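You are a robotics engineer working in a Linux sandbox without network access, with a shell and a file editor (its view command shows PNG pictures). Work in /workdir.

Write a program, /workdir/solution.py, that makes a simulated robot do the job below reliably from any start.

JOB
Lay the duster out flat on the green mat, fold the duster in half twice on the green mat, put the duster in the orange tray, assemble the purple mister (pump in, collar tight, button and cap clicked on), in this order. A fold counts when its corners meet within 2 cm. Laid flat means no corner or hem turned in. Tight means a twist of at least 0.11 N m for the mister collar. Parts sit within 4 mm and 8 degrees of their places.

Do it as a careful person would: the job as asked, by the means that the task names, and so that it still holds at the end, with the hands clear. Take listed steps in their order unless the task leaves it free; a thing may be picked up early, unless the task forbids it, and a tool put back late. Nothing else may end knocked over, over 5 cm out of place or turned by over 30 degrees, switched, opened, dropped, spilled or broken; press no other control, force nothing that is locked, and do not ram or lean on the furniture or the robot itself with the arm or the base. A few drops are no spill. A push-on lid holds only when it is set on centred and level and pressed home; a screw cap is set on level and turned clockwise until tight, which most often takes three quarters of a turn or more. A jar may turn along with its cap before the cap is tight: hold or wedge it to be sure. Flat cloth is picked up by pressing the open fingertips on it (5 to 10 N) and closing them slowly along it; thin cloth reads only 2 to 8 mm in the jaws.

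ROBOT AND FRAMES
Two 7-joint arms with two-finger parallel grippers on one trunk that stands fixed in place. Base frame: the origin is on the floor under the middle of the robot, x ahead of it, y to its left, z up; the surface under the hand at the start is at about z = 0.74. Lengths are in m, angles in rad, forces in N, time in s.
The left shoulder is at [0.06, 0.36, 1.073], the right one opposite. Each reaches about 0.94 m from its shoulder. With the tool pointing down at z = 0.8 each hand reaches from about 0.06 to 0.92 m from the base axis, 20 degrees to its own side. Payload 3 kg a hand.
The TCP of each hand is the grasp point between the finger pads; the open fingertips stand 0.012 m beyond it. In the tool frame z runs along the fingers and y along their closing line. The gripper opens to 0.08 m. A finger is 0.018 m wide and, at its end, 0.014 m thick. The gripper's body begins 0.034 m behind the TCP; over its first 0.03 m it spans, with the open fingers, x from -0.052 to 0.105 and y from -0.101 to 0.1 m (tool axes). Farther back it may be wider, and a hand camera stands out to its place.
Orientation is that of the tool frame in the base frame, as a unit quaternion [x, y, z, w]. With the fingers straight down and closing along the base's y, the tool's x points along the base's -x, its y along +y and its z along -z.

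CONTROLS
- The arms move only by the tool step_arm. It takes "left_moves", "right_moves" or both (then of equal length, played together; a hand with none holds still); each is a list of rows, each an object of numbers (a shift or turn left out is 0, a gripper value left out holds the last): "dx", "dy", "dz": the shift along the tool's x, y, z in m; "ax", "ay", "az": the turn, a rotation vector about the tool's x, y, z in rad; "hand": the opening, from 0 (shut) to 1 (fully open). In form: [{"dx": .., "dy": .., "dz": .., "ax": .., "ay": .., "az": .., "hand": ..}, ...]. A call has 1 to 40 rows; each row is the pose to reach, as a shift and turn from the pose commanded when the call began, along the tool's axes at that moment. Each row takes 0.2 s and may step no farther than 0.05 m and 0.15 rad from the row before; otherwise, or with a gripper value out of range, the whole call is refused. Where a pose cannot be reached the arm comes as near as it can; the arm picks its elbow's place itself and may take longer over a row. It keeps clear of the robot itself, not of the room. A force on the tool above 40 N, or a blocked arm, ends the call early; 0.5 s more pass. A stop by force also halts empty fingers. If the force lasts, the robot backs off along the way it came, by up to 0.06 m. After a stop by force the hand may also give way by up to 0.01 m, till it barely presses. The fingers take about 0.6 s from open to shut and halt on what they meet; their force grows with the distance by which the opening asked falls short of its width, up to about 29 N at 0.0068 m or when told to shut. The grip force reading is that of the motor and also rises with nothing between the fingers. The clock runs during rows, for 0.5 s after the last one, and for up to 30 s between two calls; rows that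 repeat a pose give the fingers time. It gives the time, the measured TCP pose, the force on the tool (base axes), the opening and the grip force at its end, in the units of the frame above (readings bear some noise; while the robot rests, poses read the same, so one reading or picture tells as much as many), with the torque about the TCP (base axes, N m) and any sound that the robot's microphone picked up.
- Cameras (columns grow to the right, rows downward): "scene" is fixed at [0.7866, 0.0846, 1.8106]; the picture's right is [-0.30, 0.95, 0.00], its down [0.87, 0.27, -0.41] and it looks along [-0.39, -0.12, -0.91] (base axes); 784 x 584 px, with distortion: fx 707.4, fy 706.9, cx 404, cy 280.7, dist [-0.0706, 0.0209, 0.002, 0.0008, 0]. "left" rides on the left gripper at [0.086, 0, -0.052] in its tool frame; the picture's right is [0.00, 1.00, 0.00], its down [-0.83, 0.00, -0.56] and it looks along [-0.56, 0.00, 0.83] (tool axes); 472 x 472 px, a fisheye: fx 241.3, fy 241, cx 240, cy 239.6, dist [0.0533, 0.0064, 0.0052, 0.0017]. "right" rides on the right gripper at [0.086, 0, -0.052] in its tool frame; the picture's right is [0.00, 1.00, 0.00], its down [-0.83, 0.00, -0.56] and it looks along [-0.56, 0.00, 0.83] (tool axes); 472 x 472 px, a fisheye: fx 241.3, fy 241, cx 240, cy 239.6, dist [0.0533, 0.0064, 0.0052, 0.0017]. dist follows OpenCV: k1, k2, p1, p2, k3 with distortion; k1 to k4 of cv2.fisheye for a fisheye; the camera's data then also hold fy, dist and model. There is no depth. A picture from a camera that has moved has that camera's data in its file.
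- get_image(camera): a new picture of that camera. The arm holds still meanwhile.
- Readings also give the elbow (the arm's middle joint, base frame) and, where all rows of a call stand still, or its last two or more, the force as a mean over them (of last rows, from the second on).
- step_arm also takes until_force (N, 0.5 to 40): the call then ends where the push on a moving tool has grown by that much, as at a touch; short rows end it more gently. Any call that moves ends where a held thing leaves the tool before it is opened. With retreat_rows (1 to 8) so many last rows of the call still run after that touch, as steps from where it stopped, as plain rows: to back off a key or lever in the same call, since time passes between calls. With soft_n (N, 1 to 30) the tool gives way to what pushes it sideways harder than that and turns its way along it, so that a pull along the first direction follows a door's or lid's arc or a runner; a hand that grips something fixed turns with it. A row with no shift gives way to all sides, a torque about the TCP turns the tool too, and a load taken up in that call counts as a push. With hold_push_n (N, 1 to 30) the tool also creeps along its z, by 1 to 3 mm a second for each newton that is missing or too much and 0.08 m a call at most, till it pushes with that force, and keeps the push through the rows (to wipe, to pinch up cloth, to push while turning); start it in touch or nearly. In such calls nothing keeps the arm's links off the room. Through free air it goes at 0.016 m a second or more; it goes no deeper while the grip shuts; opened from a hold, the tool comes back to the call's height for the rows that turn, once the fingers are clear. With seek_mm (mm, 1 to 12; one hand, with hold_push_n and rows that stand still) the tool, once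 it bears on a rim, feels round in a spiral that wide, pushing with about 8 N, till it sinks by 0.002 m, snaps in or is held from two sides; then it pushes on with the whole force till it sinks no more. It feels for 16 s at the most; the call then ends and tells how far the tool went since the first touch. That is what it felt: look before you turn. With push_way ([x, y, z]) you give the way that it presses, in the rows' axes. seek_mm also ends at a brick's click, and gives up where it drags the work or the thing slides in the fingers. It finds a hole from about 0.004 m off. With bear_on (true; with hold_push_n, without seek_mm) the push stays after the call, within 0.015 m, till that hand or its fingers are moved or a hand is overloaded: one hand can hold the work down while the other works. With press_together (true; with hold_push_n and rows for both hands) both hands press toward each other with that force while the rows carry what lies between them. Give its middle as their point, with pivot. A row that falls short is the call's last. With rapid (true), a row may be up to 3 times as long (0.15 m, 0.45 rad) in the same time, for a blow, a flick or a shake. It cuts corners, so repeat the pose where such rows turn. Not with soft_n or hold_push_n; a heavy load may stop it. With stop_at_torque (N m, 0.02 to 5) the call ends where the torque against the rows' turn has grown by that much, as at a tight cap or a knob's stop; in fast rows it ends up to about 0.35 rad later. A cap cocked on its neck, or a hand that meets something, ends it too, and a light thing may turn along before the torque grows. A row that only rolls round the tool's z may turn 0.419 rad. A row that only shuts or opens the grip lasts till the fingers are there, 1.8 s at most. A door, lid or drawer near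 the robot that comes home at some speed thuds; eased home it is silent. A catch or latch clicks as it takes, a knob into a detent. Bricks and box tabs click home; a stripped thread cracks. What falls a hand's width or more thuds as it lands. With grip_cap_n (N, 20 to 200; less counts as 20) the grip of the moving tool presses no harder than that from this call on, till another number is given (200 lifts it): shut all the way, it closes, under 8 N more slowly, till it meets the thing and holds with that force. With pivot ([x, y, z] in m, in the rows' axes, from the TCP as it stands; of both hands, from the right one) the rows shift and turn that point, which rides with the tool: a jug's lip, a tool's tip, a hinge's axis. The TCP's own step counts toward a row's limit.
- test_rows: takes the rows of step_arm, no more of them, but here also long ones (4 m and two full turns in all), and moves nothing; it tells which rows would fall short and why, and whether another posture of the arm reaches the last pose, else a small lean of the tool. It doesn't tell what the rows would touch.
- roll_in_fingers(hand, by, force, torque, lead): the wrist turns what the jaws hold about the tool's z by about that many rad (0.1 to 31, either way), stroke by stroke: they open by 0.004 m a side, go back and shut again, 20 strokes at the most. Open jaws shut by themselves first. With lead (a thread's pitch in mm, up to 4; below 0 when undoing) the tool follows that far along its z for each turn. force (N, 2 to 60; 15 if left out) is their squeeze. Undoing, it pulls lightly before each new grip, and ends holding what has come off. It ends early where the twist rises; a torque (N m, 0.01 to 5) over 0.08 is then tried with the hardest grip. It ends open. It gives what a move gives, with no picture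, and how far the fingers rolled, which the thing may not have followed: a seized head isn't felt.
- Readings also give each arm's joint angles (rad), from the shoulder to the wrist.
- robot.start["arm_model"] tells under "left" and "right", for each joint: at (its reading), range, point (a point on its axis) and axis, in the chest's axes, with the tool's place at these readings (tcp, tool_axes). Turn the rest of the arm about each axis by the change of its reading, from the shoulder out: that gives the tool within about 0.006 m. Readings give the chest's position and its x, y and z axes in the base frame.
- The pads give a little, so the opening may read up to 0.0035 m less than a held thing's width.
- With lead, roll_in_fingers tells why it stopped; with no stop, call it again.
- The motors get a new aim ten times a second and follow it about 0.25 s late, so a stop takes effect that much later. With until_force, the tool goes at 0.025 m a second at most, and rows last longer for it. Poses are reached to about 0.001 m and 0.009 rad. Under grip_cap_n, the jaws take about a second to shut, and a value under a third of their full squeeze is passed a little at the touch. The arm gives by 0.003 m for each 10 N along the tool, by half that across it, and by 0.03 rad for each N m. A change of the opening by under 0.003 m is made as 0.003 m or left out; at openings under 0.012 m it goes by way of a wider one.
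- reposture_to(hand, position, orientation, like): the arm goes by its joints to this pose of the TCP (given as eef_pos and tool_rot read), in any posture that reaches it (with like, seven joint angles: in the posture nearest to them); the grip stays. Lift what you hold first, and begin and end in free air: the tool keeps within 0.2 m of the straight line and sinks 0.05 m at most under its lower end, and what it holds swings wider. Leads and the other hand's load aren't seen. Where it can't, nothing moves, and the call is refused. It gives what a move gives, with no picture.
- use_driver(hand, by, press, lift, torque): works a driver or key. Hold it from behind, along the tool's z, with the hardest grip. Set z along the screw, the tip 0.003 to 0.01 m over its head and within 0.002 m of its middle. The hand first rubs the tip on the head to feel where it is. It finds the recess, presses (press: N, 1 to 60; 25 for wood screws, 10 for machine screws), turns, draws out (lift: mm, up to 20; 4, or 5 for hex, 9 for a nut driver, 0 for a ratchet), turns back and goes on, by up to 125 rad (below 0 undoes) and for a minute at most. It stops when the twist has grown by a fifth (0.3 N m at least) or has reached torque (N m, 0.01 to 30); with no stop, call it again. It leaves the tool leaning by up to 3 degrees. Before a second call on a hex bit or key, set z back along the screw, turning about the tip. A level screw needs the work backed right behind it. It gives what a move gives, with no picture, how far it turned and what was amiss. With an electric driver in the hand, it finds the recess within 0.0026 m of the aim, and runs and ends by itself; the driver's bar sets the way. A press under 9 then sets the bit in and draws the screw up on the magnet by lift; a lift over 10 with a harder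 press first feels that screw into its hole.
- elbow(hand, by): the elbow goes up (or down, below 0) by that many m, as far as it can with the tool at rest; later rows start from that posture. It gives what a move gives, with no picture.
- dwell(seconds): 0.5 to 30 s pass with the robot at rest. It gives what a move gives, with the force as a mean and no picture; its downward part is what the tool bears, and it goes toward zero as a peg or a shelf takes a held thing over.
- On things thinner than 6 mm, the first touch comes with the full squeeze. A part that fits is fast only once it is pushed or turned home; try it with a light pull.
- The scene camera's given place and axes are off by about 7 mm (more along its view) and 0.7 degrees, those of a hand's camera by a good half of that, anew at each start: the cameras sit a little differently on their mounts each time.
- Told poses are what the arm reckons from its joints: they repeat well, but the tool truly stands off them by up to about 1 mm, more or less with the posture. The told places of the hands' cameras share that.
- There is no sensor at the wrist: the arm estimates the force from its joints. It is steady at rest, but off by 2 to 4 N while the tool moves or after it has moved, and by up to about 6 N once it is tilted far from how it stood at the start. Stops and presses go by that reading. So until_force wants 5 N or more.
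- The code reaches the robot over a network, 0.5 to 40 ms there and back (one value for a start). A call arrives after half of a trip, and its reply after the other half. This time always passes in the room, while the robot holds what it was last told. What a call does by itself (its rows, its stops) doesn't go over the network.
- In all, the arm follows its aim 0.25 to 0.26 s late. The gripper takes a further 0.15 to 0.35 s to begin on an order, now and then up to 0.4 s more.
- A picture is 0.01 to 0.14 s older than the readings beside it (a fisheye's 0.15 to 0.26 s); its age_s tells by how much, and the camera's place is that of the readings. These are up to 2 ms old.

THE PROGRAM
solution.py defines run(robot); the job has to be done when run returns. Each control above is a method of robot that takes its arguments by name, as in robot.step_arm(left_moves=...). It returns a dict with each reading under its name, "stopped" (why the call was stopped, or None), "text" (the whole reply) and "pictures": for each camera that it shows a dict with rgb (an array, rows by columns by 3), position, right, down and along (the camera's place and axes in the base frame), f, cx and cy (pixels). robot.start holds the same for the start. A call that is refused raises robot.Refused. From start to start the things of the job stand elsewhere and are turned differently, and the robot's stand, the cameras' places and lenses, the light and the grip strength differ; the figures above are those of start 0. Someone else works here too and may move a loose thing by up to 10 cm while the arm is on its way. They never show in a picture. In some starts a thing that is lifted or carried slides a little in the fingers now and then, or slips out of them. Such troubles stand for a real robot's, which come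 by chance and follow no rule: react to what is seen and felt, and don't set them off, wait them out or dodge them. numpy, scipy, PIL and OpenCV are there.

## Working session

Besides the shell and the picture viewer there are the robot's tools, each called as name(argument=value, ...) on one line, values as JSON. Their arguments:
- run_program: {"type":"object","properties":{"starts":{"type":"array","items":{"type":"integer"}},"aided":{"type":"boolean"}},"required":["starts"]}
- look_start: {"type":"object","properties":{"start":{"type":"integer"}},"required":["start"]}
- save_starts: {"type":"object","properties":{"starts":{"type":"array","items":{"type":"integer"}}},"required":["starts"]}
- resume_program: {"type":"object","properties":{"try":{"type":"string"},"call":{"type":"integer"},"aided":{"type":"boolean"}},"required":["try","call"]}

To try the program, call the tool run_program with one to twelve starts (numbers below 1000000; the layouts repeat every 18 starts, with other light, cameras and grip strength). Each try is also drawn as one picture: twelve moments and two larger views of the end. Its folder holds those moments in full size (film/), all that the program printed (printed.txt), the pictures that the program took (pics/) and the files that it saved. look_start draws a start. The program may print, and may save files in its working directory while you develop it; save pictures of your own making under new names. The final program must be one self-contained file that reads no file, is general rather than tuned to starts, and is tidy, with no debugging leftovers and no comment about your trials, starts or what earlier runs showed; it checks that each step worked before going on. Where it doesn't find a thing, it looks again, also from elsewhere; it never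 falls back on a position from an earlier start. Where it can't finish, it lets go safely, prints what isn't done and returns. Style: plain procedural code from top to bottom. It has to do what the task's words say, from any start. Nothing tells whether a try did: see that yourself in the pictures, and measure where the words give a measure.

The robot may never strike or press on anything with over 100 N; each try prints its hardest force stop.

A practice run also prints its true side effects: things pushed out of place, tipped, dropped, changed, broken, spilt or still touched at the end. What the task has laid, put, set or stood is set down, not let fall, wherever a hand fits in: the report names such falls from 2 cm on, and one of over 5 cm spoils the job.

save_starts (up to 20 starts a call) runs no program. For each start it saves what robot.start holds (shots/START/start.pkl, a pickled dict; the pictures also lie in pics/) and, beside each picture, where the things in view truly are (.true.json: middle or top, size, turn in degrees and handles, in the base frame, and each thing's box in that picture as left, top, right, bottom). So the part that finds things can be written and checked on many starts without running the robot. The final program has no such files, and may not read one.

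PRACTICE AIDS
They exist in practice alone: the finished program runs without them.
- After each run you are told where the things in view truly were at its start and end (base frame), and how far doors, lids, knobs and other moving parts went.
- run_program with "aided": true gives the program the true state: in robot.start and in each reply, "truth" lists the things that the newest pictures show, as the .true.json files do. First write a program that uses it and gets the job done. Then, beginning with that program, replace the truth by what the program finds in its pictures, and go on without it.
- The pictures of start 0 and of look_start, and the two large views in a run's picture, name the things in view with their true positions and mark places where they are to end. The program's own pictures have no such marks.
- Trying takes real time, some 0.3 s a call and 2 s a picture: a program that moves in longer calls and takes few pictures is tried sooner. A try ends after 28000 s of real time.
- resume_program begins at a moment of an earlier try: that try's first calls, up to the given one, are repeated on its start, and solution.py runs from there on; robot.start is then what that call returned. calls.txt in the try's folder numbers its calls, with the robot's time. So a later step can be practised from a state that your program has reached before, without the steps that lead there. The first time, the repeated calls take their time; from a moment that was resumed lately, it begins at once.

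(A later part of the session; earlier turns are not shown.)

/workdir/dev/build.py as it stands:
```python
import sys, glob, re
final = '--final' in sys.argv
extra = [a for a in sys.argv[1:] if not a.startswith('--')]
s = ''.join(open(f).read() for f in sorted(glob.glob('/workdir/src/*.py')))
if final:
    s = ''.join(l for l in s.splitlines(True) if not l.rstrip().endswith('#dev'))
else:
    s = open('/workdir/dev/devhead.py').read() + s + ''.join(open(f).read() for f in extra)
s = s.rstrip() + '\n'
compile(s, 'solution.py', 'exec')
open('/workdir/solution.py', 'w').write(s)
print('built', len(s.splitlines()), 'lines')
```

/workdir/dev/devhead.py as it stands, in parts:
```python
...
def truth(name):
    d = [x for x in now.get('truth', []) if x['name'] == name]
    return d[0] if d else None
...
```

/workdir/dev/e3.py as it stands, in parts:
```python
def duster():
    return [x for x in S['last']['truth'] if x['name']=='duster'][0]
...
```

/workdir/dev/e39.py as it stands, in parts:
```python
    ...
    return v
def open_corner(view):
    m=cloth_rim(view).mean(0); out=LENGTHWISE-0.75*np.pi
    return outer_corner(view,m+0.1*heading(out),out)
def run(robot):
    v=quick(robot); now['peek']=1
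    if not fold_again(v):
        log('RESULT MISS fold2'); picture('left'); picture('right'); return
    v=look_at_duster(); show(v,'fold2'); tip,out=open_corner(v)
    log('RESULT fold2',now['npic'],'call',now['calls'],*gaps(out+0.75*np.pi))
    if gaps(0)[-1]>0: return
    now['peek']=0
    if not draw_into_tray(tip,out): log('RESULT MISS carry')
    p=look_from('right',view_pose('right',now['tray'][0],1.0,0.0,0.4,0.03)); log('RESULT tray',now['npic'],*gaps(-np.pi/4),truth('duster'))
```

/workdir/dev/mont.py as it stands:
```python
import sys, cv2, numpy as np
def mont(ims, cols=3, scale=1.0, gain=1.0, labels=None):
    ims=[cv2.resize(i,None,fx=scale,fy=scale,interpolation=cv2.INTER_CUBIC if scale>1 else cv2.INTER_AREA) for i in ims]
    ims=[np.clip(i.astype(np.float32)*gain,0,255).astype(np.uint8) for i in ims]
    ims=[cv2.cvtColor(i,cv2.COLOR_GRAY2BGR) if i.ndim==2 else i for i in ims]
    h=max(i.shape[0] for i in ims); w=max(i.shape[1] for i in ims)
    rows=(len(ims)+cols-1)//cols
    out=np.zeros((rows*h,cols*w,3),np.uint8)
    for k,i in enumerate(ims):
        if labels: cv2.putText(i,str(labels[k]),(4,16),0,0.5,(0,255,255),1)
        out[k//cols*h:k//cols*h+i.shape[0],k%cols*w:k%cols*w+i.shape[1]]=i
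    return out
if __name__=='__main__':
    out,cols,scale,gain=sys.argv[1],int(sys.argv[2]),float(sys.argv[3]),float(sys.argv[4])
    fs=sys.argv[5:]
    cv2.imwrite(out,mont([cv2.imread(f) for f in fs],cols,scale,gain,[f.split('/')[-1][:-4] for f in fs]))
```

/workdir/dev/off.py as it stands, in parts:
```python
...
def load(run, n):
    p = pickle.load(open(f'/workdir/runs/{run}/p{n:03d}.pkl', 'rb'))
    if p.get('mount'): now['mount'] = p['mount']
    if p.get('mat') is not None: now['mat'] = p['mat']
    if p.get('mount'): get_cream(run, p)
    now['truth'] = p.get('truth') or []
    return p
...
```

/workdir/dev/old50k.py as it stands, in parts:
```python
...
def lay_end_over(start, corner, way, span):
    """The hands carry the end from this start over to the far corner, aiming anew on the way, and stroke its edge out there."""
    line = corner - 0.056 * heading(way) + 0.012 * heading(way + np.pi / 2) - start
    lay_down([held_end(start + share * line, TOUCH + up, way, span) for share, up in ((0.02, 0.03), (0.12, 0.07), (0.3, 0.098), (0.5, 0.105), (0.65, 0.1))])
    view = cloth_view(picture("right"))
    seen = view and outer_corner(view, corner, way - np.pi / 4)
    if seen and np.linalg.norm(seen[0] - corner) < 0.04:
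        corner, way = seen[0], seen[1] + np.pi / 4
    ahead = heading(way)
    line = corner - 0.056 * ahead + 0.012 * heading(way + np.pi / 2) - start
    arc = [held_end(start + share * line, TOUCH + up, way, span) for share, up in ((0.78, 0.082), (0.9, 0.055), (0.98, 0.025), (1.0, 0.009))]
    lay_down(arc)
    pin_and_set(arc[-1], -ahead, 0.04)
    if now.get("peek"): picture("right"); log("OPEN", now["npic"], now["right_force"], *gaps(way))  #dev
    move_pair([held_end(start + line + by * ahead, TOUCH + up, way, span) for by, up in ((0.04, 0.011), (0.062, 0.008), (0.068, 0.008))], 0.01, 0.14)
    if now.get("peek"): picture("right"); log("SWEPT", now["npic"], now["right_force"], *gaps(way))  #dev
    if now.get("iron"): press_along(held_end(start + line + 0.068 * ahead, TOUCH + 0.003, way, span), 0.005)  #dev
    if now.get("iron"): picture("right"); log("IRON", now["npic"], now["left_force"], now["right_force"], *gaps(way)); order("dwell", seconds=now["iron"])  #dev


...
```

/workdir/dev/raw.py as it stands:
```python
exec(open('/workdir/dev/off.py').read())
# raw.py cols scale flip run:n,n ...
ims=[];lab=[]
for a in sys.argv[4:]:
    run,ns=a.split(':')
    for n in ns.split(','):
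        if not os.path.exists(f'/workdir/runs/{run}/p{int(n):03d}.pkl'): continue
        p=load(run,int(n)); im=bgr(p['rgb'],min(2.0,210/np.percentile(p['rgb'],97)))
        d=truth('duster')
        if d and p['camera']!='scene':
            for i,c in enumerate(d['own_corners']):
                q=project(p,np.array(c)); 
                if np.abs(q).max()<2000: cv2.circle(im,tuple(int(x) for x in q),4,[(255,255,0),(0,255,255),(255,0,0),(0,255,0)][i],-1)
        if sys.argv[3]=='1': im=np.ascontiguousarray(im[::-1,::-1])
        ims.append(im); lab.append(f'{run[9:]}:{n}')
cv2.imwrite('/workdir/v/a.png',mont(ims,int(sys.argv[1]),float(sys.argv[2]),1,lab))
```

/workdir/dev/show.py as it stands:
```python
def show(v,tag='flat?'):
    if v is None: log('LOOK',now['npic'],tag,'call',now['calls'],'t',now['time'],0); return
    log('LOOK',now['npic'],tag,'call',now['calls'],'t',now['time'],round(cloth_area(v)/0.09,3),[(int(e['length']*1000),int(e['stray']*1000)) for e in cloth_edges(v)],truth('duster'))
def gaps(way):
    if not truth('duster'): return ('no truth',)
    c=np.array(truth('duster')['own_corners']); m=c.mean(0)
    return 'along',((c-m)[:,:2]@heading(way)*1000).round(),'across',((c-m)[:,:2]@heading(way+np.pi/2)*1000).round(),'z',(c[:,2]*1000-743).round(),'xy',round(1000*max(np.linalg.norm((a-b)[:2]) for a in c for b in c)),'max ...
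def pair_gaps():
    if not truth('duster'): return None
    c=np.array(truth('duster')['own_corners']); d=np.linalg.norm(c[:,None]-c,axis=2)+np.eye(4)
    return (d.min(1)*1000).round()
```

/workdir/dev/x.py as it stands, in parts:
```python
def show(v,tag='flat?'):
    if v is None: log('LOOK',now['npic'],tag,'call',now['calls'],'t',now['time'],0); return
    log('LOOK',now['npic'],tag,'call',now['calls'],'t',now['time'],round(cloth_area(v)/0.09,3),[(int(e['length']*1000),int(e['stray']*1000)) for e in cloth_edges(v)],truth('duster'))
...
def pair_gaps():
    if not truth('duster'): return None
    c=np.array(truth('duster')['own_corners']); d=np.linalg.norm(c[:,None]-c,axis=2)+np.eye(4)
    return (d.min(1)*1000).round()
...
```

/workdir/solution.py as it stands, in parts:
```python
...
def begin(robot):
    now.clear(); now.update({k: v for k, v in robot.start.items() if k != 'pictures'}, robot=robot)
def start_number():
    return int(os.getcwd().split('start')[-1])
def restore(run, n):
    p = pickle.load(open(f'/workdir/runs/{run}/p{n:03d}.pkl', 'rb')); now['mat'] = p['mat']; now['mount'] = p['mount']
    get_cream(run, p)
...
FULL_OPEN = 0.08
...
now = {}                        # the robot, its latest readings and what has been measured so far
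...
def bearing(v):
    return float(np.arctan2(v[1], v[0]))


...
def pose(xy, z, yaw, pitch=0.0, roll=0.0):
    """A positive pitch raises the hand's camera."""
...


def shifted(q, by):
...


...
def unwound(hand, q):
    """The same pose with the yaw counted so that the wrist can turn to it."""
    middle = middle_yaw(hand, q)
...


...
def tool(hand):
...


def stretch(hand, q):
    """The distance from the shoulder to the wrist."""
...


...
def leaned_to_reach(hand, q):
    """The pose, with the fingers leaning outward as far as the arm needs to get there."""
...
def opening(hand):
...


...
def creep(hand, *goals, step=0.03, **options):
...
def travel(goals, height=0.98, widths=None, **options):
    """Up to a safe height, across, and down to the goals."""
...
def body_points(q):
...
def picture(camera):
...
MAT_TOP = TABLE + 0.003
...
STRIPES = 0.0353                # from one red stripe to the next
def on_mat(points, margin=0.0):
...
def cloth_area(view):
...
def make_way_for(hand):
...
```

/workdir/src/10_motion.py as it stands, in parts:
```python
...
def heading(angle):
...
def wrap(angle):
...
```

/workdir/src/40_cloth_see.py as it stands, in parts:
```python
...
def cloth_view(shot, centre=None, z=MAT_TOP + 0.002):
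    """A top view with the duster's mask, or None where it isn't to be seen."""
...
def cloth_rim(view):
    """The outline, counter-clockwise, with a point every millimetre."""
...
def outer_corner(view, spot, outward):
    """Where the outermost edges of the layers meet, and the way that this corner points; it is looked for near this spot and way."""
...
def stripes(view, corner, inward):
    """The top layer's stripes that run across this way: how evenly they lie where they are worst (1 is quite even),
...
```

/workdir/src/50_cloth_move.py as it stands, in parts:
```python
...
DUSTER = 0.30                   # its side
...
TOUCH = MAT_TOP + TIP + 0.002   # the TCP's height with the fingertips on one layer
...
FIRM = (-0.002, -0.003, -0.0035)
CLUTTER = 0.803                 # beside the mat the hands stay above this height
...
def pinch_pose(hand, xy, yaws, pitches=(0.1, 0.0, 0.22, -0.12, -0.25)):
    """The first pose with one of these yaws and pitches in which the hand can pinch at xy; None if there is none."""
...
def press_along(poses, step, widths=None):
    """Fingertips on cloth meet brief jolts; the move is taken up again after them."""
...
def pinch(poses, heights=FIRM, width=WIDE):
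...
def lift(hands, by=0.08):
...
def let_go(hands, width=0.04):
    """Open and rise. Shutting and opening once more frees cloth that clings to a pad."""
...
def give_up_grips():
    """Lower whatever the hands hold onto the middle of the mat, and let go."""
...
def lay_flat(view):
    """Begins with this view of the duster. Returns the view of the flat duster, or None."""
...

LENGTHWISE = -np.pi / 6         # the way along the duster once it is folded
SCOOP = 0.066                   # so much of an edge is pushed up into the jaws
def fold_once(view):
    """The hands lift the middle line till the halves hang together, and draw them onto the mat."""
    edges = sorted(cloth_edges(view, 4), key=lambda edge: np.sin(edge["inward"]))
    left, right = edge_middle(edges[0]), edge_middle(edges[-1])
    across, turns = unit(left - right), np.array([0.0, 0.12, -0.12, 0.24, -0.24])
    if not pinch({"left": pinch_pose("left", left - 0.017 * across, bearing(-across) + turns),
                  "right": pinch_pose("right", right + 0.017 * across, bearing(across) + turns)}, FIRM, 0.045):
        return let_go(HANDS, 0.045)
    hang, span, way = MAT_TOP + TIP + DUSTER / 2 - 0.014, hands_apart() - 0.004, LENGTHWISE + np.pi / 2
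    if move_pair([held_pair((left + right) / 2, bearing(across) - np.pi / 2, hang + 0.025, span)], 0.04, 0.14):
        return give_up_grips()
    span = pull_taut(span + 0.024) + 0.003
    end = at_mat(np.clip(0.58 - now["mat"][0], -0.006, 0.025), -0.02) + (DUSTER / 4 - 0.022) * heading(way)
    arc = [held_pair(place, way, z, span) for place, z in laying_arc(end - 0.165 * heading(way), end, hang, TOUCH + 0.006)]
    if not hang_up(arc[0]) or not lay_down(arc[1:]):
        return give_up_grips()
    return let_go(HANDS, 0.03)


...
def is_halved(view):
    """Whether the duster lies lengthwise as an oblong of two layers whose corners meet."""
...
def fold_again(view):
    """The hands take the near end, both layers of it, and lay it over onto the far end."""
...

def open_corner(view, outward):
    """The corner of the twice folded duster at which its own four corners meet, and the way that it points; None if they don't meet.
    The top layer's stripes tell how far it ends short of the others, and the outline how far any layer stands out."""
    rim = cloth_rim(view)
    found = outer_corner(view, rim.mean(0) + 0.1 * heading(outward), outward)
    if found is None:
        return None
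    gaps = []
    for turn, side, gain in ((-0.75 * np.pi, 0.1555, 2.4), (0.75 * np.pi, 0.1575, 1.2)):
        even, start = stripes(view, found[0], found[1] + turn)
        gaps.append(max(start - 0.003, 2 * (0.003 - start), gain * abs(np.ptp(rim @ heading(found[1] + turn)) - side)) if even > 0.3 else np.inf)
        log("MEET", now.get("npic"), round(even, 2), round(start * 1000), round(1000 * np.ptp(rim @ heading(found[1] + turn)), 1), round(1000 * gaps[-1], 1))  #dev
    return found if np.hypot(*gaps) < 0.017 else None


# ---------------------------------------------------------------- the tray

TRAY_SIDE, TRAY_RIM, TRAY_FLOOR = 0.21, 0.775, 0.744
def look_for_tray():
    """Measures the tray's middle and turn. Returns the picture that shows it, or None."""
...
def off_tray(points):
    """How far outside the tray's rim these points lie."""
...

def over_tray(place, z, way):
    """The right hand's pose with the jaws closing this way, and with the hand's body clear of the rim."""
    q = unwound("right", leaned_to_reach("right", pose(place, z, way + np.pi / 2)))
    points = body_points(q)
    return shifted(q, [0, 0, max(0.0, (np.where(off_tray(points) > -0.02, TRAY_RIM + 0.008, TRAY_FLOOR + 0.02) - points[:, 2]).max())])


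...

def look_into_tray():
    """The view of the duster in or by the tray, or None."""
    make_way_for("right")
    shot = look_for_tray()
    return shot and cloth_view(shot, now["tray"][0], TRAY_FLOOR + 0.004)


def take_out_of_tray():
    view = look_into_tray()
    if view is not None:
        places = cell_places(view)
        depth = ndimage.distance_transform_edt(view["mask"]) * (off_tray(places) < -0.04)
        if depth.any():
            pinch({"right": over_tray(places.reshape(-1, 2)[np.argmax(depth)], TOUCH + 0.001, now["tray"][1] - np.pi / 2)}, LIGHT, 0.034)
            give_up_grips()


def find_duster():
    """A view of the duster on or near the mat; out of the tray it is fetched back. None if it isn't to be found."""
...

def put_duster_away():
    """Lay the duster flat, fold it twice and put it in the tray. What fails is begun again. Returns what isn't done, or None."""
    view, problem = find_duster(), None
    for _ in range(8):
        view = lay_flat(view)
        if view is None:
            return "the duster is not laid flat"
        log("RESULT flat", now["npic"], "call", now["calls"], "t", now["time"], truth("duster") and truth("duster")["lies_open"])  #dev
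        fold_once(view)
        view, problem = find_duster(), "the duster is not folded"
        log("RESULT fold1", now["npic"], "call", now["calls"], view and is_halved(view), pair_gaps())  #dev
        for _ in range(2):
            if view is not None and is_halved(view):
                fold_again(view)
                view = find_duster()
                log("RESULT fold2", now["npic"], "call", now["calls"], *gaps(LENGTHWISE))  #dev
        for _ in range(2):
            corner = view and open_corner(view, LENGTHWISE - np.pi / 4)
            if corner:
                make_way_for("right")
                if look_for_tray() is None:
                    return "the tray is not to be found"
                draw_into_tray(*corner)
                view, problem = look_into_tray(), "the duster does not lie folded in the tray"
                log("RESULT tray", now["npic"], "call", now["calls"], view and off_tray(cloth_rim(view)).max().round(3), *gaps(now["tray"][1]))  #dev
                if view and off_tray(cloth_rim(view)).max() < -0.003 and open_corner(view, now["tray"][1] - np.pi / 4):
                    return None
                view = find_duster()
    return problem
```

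View /workdir/v/a.png

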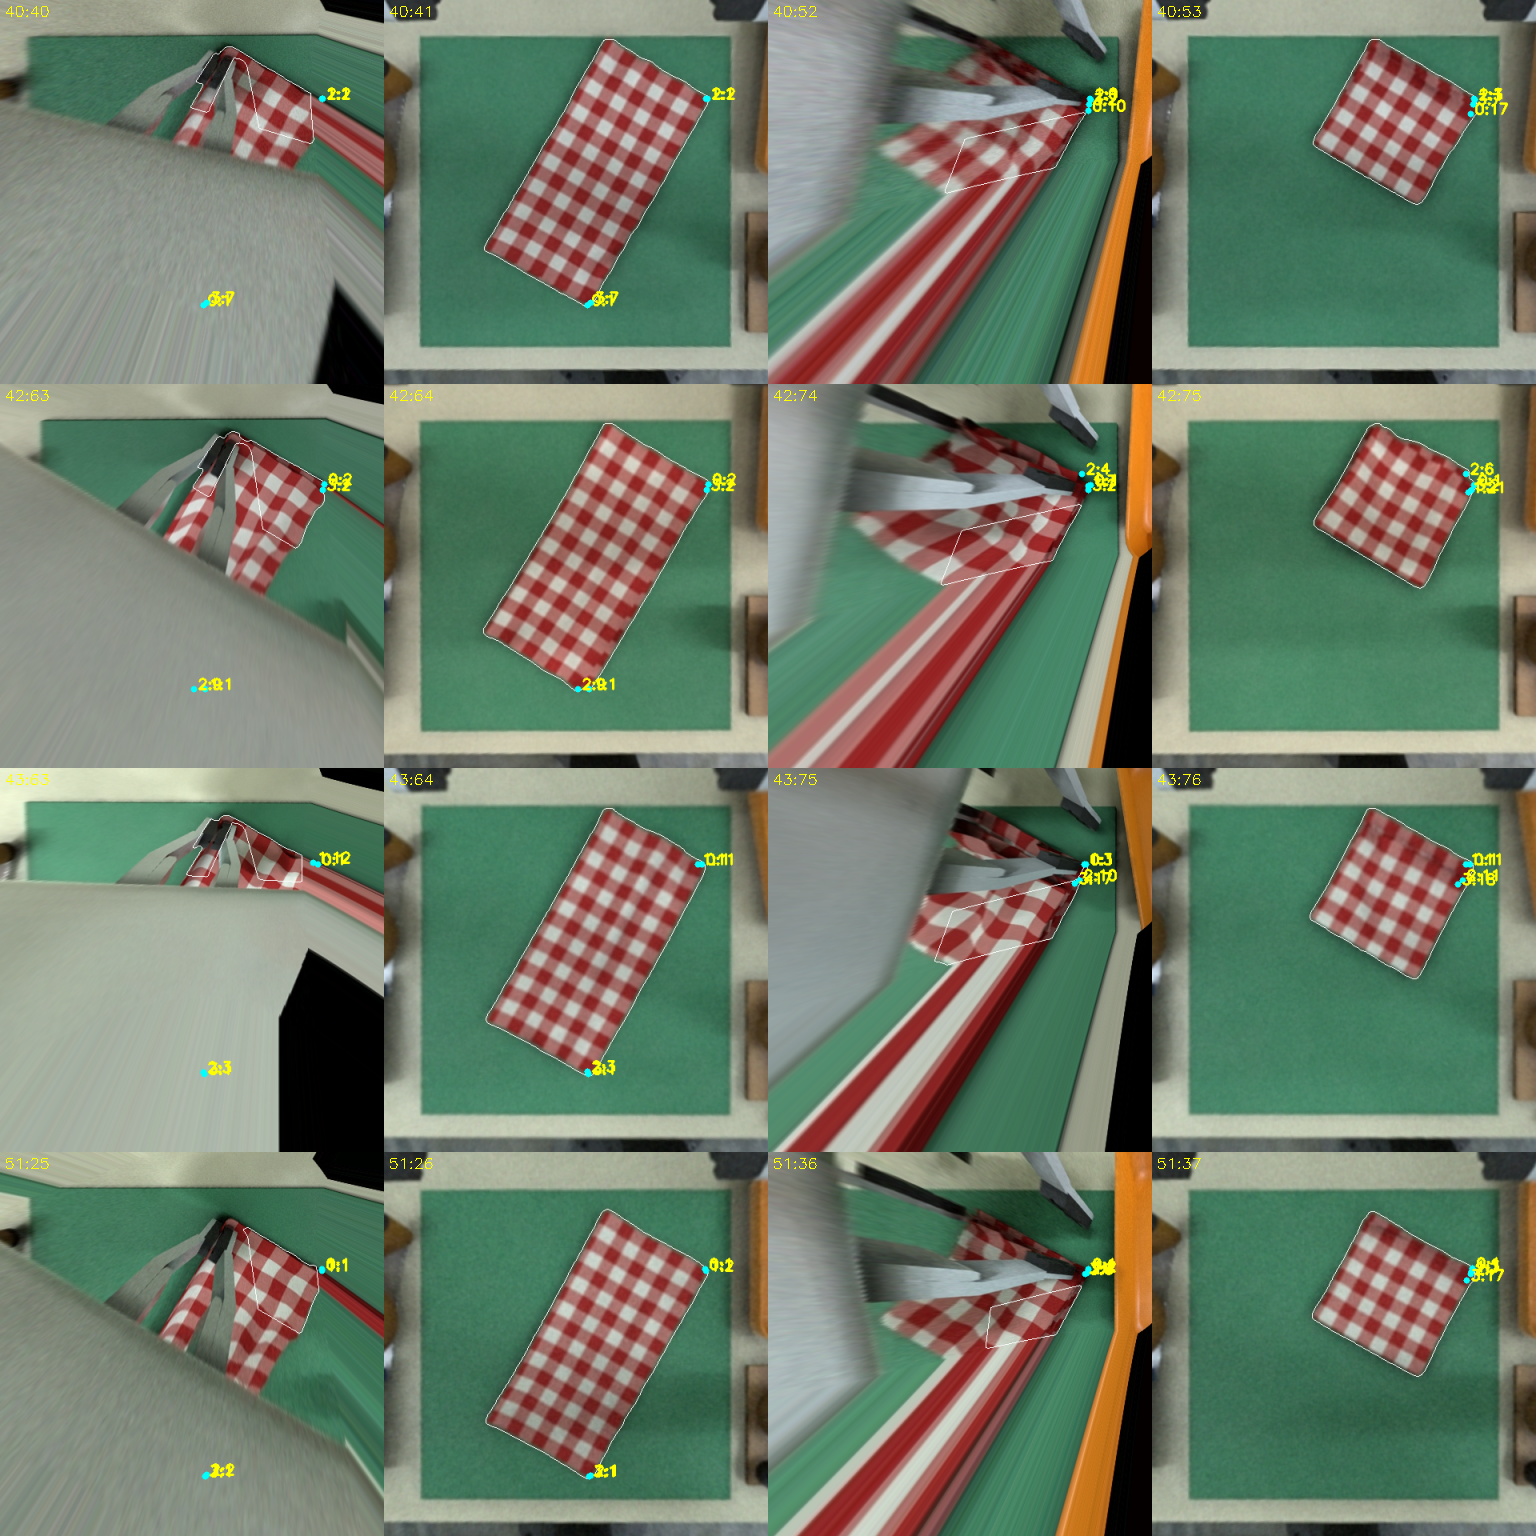

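```bash
cd /workdir; cat dev/off.py; cat > dev/t60.py <<'E'
exec(open('/workdir/dev/off.py').read())
import re,glob
log=lambda *a: None
for run in sorted(os.listdir('/workdir/runs')):
    if run<os.environ.get('FROM','078'): continue
    f=f'/workdir/runs/{run}/log.txt'
    if not os.path.exists(f): continue
    for tag,n in re.findall(r'RESULT (fold2|even) (\d+)',open(f).read()):
        p=load(run,int(n)); v=cloth_view(p); d=truth('duster')
        if v is None or d is None: continue
        rim=cloth_rim(v); out=LENGTHWISE-np.pi/4
        found=outer_corner(v,rim.mean(0)+0.1*heading(out),out)
        if found is None: continue
        c=np.array(d['own_corners']); c=c[np.argsort(c[:,2],kind='stable')]
        s=''
        for turn in (-0.75*np.pi,0.75*np.pi):
            e,st=stripes(v,found[0],found[1]+turn); w=heading(found[1]+turn)
            s+=f" | dir {np.degrees(wrap(found[1]+turn)):5.0f} even {e:5.2f} start {st*1000:4.0f} len {np.ptp(rim@w)*1000:5.1f} true {((c[:,:2]-found[0])@w*1000).round()}"
        print(run[:3],run[9:],n,tag,s,'z',(c[:,2]*1000-743).round(),'xy',round(1000*max(np.linalg.norm((a-b)[:2]) for a in c for b in c)))
E
python3 dev/t60.py
```

```text
"""exec this for offline work"""
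import sys, glob
sys.path.insert(0, '/workdir/dev')
exec(open('/workdir/dev/devhead.py').read() + ''.join(open(f).read() for f in sorted(glob.glob('/workdir/src/*.py'))))
from mont import mont
def log(*a): print(*a)
np.set_printoptions(suppress=True, linewidth=200)
def load(run, n):
    p = pickle.load(open(f'/workdir/runs/{run}/p{n:03d}.pkl', 'rb'))
    if p.get('mount'): now['mount'] = p['mount']
    if p.get('mat') is not None: now['mat'] = p['mat']
    if p.get('mount'): get_cream(run, p)
    now['truth'] = p.get('truth') or []
    return p
def bgr(rgb, gain=1.0): return np.ascontiguousarray(np.clip(rgb[..., ::-1] * float(gain), 0, 255).astype(np.uint8))
078 9 11 fold2  | dir   160 even  0.24 start   12 len 164.0 true [ 1.  5. 16. 27.] | dir    70 even -0.94 start    7 len 160.6 true [16.  4. 14. 11.] z [ 1.  5.  9. 16.] xy 26
078 9 13 even  | dir   164 even -0.68 start    7 len 164.4 true [ 8. 12.  4. 23.] | dir    74 even -0.10 start    1 len 154.3 true [19. 11.  6. 10.] z [ 1. 15. 15. 18.] xy 19
079 9 11 fold2  | dir   149 even -0.34 start    5 len 168.2 true [18.  1. 14.  2.] | dir    59 even  0.31 start    4 len 172.3 true [ 6. 49. 18. 12.] z [ 1.  1.  9. 10.] xy 46
080 9 13 fold2  | dir   148 even  0.69 start    6 len 162.7 true [ 5.  3. 19. 10.] | dir    58 even -0.26 start  -16 len 160.6 true [ 7. 32. 34. 32.] z [ 1.  1. 16. 24.] xy 30
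081 9 14 fold2  | dir   148 even  0.72 start    3 len 161.2 true [24.  2. 10.  6.] | dir    58 even  0.69 start   -4 len 161.0 true [ 2. 33. 16. 16.] z [1. 1. 6. 7.] xy 38
083 9 13 fold2  | dir   151 even -0.84 start  -17 len 172.3 true [21. 28.  7. 32.] | dir    61 even  0.75 start    3 len 157.5 true [15. 11.  8. 10.] z [ 1.  1.  9. 20.] xy 25
084 9 13 fold2  | dir   152 even  0.75 start    1 len 166.1 true [31. 33.  6.  8.] | dir    62 even  0.83 start    3 len 158.9 true [7. 5. 6. 6.] z [ 1.  1.  4. 14.] xy 27
085 9 13 fold2  | dir   152 even  0.78 start    3 len 156.1 true [5. 8. 4. 9.] | dir    62 even  0.79 start    3 len 158.3 true [6. 7. 8. 6.] z [ 1.  2.  7. 15.] xy 6
086 9 13 fold2  | dir   152 even  0.79 start    2 len 156.6 true [7. 7. 5. 8.] | dir    62 even  0.79 start    4 len 157.5 true [6. 3. 5. 5.] z [ 1.  2. 13. 17.] xy 2
087 9 13 fold2  | dir   151 even  0.82 start    2 len 157.3 true [7. 9. 4. 8.] | dir    61 even  0.77 start    4 len 160.1 true [ 8.  6. 10.  7.] z [ 1.  1.  7. 17.] xy 6
088 9 4 fold2  | dir   152 even  0.77 start    2 len 156.5 true [13.  2.  3. 11.] | dir    62 even  0.80 start    3 len 158.2 true [6. 9. 5. 7.] z [ 1.  1.  6. 19.] xy 11
089 9 4 fold2  | dir   151 even  0.29 start   13 len 157.9 true [  5.   6.  17. 137.] | dir    61 even -0.58 start    2 len 158.9 true [  6.   7.   5. 100.] z [ 1.  3.  6. 14.] xy 162
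090 40 53 fold2  | dir   148 even  0.66 start   13 len 159.4 true [ 3.  3.  9. 21.] | dir    58 even  0.79 start    4 len 163.4 true [11. 10.  8.  4.] z [ 1.  3.  7. 17.] xy 19
090 42 75 fold2  | dir   152 even  0.35 start   13 len 162.0 true [15. 22.  8. 27.] | dir    62 even  0.59 start    1 len 161.0 true [ 3.  3. 19.  5.] z [ 1.  2.  6. 21.] xy 23
090 43 76 fold2  | dir   152 even  0.04 start  -13 len 166.2 true [ 5.  7. 26. 34.] | dir    62 even  0.75 start    3 len 157.2 true [ 8. 13.  7. 10.] z [ 1. 11. 11. 18.] xy 29
090 51 37 fold2  | dir   152 even  0.62 start    9 len 157.5 true [ 3.  7. 10. 19.] | dir    62 even  0.77 start    4 len 157.9 true [7. 6. 6. 7.] z [ 1.  3.  7. 17.] xy 17
091 9 16 fold2  | dir   151 even  0.66 start    5 len 158.7 true [16.  9.  5. 16.] | dir    61 even  0.79 start    3 len 161.0 true [12.  9.  8. 16.] z [ 1.  1.  7. 20.] xy 13
092 9 4 fold2  | dir   155 even  0.40 start    7 len 160.2 true [16.  7. 26.  6.] | dir    65 even  0.62 start    4 len 162.2 true [11. 11.  7.  8.] z [ 1.  1.  9. 10.] xy 20
```

```bash
cd /workdir; cp src/50_cloth_move.py dev/old50l.py; python3 - <<'E'
import re
s=open('src/50_cloth_move.py').read(); old=open('dev/old50k.py').read()
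def part(t,a,b): return t[t.index(a):t.index(b)]
fold=part(old,'LENGTHWISE = ','def open_corner')
fold=''.join(l for l in fold.splitlines(True) if 'iron' not in l)
fold=fold.replace('corner - 0.056 * heading(way)','corner - (SCOOP + 0.008) * heading(way)').replace('corner - 0.056 * ahead','corner - (SCOOP + 0.008) * ahead')
fold=fold.replace('((0.04, 0.011), (0.062, 0.008), (0.068, 0.008))','((0.04, 0.011), (0.06, 0.008), (0.066, 0.008))')
fold=fold.replace('np.clip(0.58 - now["mat"][0], -0.006, 0.025)','np.clip(0.58 - now["mat"][0], -0.022, 0.025)')
s=s.replace(part(s,'LENGTHWISE = ','def open_corner'),fold)
s=s.replace(part(s,'def open_corner','# ---------------------------------------------------------------- the tray'),'''def open_corner(view):
    """The corner of the twice folded duster at which its own four corners are to meet: its place, the way that it points, how far
    the corners lie apart and how far the upper half ends short. The top layer's stripes and the outline's size tell that."""
    rim, outward = cloth_rim(view), LENGTHWISE - np.pi / 4
    found = outer_corner(view, rim.mean(0) + 0.1 * heading(outward), outward)
    if found is None:
        return None
    gaps, shorts = [], []
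    for turn, side, gain in ((-0.75 * np.pi, 0.1555, 2.4), (0.75 * np.pi, 0.1575, 1.2)):
        even, start = stripes(view, found[0], found[1] + turn)
        start, excess = (start + 0.005) % STRIPES - 0.005, np.ptp(rim @ heading(found[1] + turn)) - side
        gaps.append(max(1.3 * start, gain * abs(excess)) if even > 0.3 else np.inf)
        shorts.append(min(start - 0.002, 2 * excess))
        log("MEET", now.get("npic"), round(even, 2), round(start * 1000), round(1000 * (excess + side), 1), round(1000 * gaps[-1], 1))  #dev
    square = abs(cloth_area(view) / DUSTER ** 2 - 0.275) < 0.03
    return {"at": found[0], "way": found[1], "gap": np.hypot(*gaps) if square else np.inf, "short": shorts[0] if square else 0.0}


def stroke_upper_half(corner):
    """The left hand's open fingertips draw the upper half on by what it lacks."""
    ahead, aside = heading(corner["way"] + np.pi / 4), heading(corner["way"] + 0.75 * np.pi)
    q = pinch_pose("left", corner["at"] - (corner["short"] + 0.028) * ahead + 0.06 * aside, [bearing(ahead)], (-0.1, -0.25, -0.35))
    if q is not None and not travel({"left": shifted(q, [0, 0, 0.035])}, widths={"left": FULL_OPEN}, rest=1):
        creep("left", shifted(q, [0, 0, 0.015]))
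        press_along({"left": q}, 0.005)
        press_along({"left": shifted(q, (corner["short"] + 0.004) * ahead)}, 0.005)
        log("STROKED", round(corner["short"], 4), now["left_force"], truth("duster"))  #dev
        lift(["left"])


''')
s=s.replace(part(s,'def over_tray','def look_into_tray'),'''def over_tray(place, z, yaw):
    """The right hand's pose, with the hand's body clear of the rim and of what stands beside the tray."""
    q = unwound("right", leaned_to_reach("right", pose(place, z, yaw)))
    points = body_points(q)
    outside = off_tray(points)
    least = np.select([on_mat(points), outside > 0.015, outside > -0.02], [MAT_TOP + 0.012, CLUTTER - 0.005, TRAY_RIM + 0.008], TRAY_FLOOR + 0.02)
    return shifted(q, [0, 0, max(0.0, (least - points[:, 2]).max())])


def draw_into_tray(corner):
    """Hung from one hand, the folded duster would collapse. So the right fingertips stand on the mat on both sides of its four corners,
    squeeze them together, and draw them low over the tray's rim and on to the tray's far corner."""
    middle, turn = now["tray"]
    for pitch in (0.0, -0.06, -0.12):
        q = unwound("right", pose(corner["at"] - 0.028 * heading(corner["way"]), TOUCH, corner["way"] + np.pi, pitch))
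        if stretch("right", q) < 0.7:
            break
    if not pinch({"right": q}, FIRM, FULL_OPEN):
        return let_go(["right"], FULL_OPEN)
    if now.get("peek"): picture("right"); log("TNECK", now["npic"], opening("right"), *gaps(corner["way"]))  #dev
    steps = [over_tray(q[:2] + 0.004 * heading(corner["way"]), TOUCH + 0.012, q[3])]
    for x, y, z, way in ((-0.008, 0.143, 0.797, -1.45), (-0.006, 0.084, 0.797, -1.5), (-0.005, 0.058, 0.77, -1.5), (-0.003, -0.005, 0.765, -1.4),
                         (0.016, -0.046, 0.765, -1.15), (0.058, -0.058, 0.765, -0.85), (0.058, -0.058, 0.761, -0.85)):
        steps.append(over_tray(middle + x * heading(turn) + y * heading(turn + np.pi / 2), z, turn + way + np.pi))
    if now.get("peek"): creep("right", *steps[:4], step=0.02); picture("right"); creep("right", steps[4], step=0.02); picture("right"); steps = steps[5:]  #dev
    if creep("right", *steps, step=0.02) and off_tray(tool("right")) > -0.02:
        return give_up_grips()
    if now.get("peek"): picture("right"); log("DRAWN", now["npic"], opening("right"), *gaps(turn))  #dev
    return let_go(["right"], 0.05)


def lies_folded_in_tray(view):
    """Whether the duster lies within the rim as one smooth patch of about a quarter of its size."""
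    rim = cloth_rim(view)
    hull = cv2.contourArea(cv2.convexHull(rim.astype(np.float32)))
    log("INTRAY", off_tray(rim).max().round(3), round(cloth_area(view) / DUSTER ** 2, 3), round(cloth_area(view) / hull, 3))  #dev
    return off_tray(rim).max() < 0.002 and 0.19 < cloth_area(view) / DUSTER ** 2 < 0.3 and cloth_area(view) > 0.92 * hull


''')
s=s.replace('TOUCH + 0.001, now["tray"][1] - np.pi / 2)}','TOUCH + 0.001, now["tray"][1])}')
s=s[:s.index('def put_duster_away')]+'''def fold_twice(view):
    """Begins with this view of the flat duster. Returns the last view, and the folded duster's open corner or None."""
    fold_once(view)
    view = find_duster()
    log("RESULT fold1", now["npic"], "call", now["calls"], view and is_halved(view), pair_gaps())  #dev
    for _ in range(2):
        if view is not None and is_halved(view):
            fold_again(view)
            view = find_duster()
            log("RESULT fold2", now["npic"], "call", now["calls"], *gaps(LENGTHWISE))  #dev
    corner = view and open_corner(view)
    for _ in range(2):
        if corner and corner["short"] > 0.005 and corner["gap"] > 0.013:
            stroke_upper_half(corner)
            view = find_duster()
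            corner = view and open_corner(view)
            log("RESULT even", now["npic"], "call", now["calls"], *gaps(LENGTHWISE))  #dev
    return view, corner


def put_duster_away():
    """Lay the duster flat, fold it twice and put it in the tray. What fails is begun again. Returns what isn't done, or None."""
    view, problem = find_duster(), None
    for _ in range(8):
        view = lay_flat(view)
        if view is None:
            return "the duster is not laid flat"
        log("RESULT flat", now["npic"], "call", now["calls"], "t", now["time"], truth("duster") and truth("duster")["lies_open"])  #dev
        view, corner = fold_twice(view)
        problem = "the duster is not folded"
        for _ in range(2):
            if corner and corner["gap"] < 0.019:
                make_way_for("right")
                if look_for_tray() is None:
                    return "the tray is not to be found"
                draw_into_tray(corner)
                view, problem = look_into_tray(), "the duster does not lie folded in the tray"
                log("RESULT tray", now["npic"], "call", now["calls"], *gaps(now["tray"][1]))  #dev
                if view and lies_folded_in_tray(view):
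                    return None
                view = find_duster()
                corner = view and open_corner(view)
    return problem
'''
open('src/50_cloth_move.py','w').write(s)
E
cat > dev/e42.py <<'E'
def run(robot):
    begin(robot); restore('050_start%d'%start_number(),12); now['peek']=1
    now['tray']=(np.array([0.7646,-0.209]),0.157); now['bottle']=np.array([0.5408,-0.1372,0.874,0.0,0.0,1.0])
    v=cloth_view(picture('left')); show(v)
    v,corner=fold_twice(v)
    log('CORNER2',corner)
    if gaps(0)[-3]>30: return
    make_way_for('right')
    draw_into_tray(corner)
    v=look_into_tray(); log('RESULT tray',now['npic'],'call',now['calls'],*gaps(now['tray'][1]),v and lies_folded_in_tray(v))
E
cat dev/show.py dev/mh.py dev/e42.py > dev/x.py; python3 dev/build.py dev/x.py; sed -i 's/line = corner - (SCOOP + 0.008)/line = corner - (SCOOP + 0.028)/' solution.py; grep -c "SCOOP + 0.028" solution.py
```

```text
built 2113 lines
2
```

resume_program(try="050_start9", call=153, aided=true)

```text
start 9: the program ran to its end; ended at 364 s after 100 calls; force stops 0; side effects: none; picture: runs/093_start9/film.png
truly, at the start (base frame, m): duster middle [0.632, 0.084, 0.76], its own corners [[0.596, 0.028, 0.744], [0.551, 0.072, 0.774], [0.686, 0.109, 0.744], [0.741, 0.04, 0.744]], 24% lying open; green mat top [0.625, 0.118, 0.743], turned 90.0 degrees; duster tray top [0.766, -0.209, 0.744], turned -81.0 degrees; mister pump middle [0.559, -0.285, 0.817], turned -90.0 degrees; mister collar middle [0.422, -0.099, 0.752], turned 136.0 degrees; spray button middle [0.459, -0.221, 0.756], turned 178.0 degrees; mister cap middle [0.508, -0.305, 0.762], turned -110.0 degrees; salt pot middle [0.555, -0.375, 0.767], turned 90.0 degrees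; turmeric pot middle [0.475, -0.375, 0.767], turned 90.0 degrees; coriander pot middle [0.635, -0.375, 0.767], turned 90.0 degrees; pepper pot middle [0.555, -0.457, 0.767], turned 90.0 degrees; cardamom pot middle [0.475, -0.457, 0.767], turned 90.0 degrees; mister bottle middle [0.54, -0.138, 0.81], turned -90.0 degrees; chilli pot middle [0.635, -0.457, 0.767], turned 90.0 degrees; mister board middle [0.525, -0.2, 0.786], turned -90.0 degrees; cumin pot middle [0.715, -0.375, 0.767], turned 90.0 degrees
truly, at the end (base frame, m): duster middle [0.775, -0.19, 0.751], its own corners [[0.831, -0.255, 0.745], [0.834, -0.258, 0.745], [0.835, -0.268, 0.756], [0.839, -0.268, 0.767]], 25% lying open; green mat top [0.625, 0.118, 0.743], turned 90.0 degrees; duster tray top [0.766, -0.209, 0.744], turned -81.0 degrees; mister pump middle [0.559, -0.285, 0.817], turned -90.0 degrees; mister collar middle [0.422, -0.099, 0.752], turned 136.0 degrees; spray button middle [0.459, -0.221, 0.756], turned 178.0 degrees; mister cap middle [0.508, -0.305, 0.762], turned -110.0 degrees; orange tray middle [0.766, -0.209, 0.757], turned -81.0 degrees; spice spoon middle [0.786, -0.38, 0.779], turned -90.0 degrees; brown carton back bottom flap middle [0.496, 0.57, 0.751], turned to 0.0 degrees (shut 90.0, open 0.0); brown carton right bottom flap middle [0.5, 0.54, 0.744], turned to -0.0 degrees (shut 90.0, open 0.0); cumin pot middle [0.715, -0.375, 0.767], turned 90.0 degrees; mister bottle middle [0.54, -0.138, 0.81], turned -90.0 degrees; coriander pot middle [0.635, -0.375, 0.767], turned 90.0 degrees; spice spoon middle [0.786, -0.45, 0.779], turned -90.0 degrees; brown carton back wall middle [0.585, 0.57, 0.751], turned to 178.0 degrees (shut 90.0, open 0.0)
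truly, parts that move: brown carton right wall turns from 90 (shut) to 0 (open) degrees: 2 at the start, 2 to 2 on the way, 2 at the end; brown carton right top flap turns from 90 (shut) to 0 (open) degrees: -0 at the start, -0 to -0 on the way, -0 at the end; brown carton right bottom flap turns from 90 (shut) to 0 (open) degrees: -0 at the start, -0 to -0 on the way, -0 at the end; brown carton back wall turns from 90 (shut) to 0 (open) degrees: 178 at the start, 178 to 178 on the way, 178 at the end; brown carton back bottom flap turns from 90 (shut) to 0 (open) degrees: 0 at the start, 0 to 0 on the way, 0 at the end; brown carton back top flap turns from 90 (shut) to 0 (open) degrees: 0 at the start, 0 to 0 on the way, 0 at the end; brown carton front bottom flap turns from 90 (shut) to 0 (open) degrees: 0 at the start, 0 to 0 on the way, 0 at the end
```

```bash
cd /workdir; r=$(ls runs | tail -1); grep -E "^(RESULT|MEET|STROKED|TNECK|DRAWN|INTRAY|CORNER2|PINCH|MISS)" runs/$r/log.txt | cut -c1-200; ls runs/$r/*.pkl | tail -3; n=$(grep TNECK runs/$r/log.txt | cut -d' ' -f2); python3 dev/raw.py 3 1 1 $r:$((n-1)),$n,$((n+1)),$((n+2)),$((n+3)),$((n+4))
```

```text
PINCH -0.002 [('left', 0.7571, 0.0026, 4.9), ('right', 0.7574, 0.0024, 2.2)]
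RESULT fold1 4 call 24 True [2. 2. 5. 5.]
PINCH 0.0 [('right', 0.7577, 0.003, 5.1), ('left', 0.7586, 0.0099, 13.1)]
RESULT fold2 15 call 55 along [ 13.  15.  -7. -21.] across [ 1.  4. -1. -4.] z [ 1.  2.  6. 19.] xy 36 max 40
MEET 15 0.08 29 168.1 inf
MEET 15 0.67 6 162.8 7.2
STROKED 0.0251 [-4.5, 3.3, 10.6] {'name': 'duster', 'centre': [0.667, 0.047, 0.747], 'corners': [[0.566, 0.025, 0.753], [0.703, -0.048, 0.744], [0.766, 0.083, 0.747], [0.642, 0.149, 0.755]], 'top_z': 
MEET 16 0.71 11 162.6 17.0
MEET 16 0.8 4 163.1 6.8
RESULT even 16 call 66 along [-2. 10. -2. -5.] across [ 2.  5. -3. -5.] z [ 1.  1.  6. 15.] xy 18 max 23
STROKED 0.0088 [-3.7, 2.7, 9.7] {'name': 'duster', 'centre': [0.673, 0.043, 0.747], 'corners': [[0.572, 0.021, 0.744], [0.711, -0.05, 0.744], [0.773, 0.071, 0.754], [0.648, 0.142, 0.759]], 'top_z': 0.
MEET 17 0.66 7 163.6 19.4
MEET 17 0.81 3 165.8 10.0
RESULT even 17 call 77 along [-10.  10.   2.  -2.] across [ 2.  7. -3. -5.] z [ 1.  1.  7. 15.] xy 21 max 22
CORNER2 {'at': array([ 0.70363205, -0.06678373]), 'way': np.float64(-1.3289969389957466), 'gap': np.float64(0.021802997892539918), 'short': np.float64(0.005402448268847531)}
PINCH -0.002 [('right', 0.7559, 0.003, -1.5)]
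TNECK 18 0.003 along [-7.  1.  3.  4.] across [ 0.  0. -0. -0.] z [ 1.  1.  9. 27.] xy 10 max 28
DRAWN 21 0.003 along [-4.  1.  1.  1.] across [ 4.  1. -2. -2.] z [13. 14. 22. 40.] xy 8 max 28
INTRAY 0.001 0.24 0.996
RESULT tray 22 call 100 along [-3. -0. -1.  3.] across [ 8.  4. -6. -6.] z [ 2.  2. 13. 24.] xy 15 max 27 True
runs/093_start9/p020.pkl
runs/093_start9/p021.pkl
runs/093_start9/p022.pkl
```

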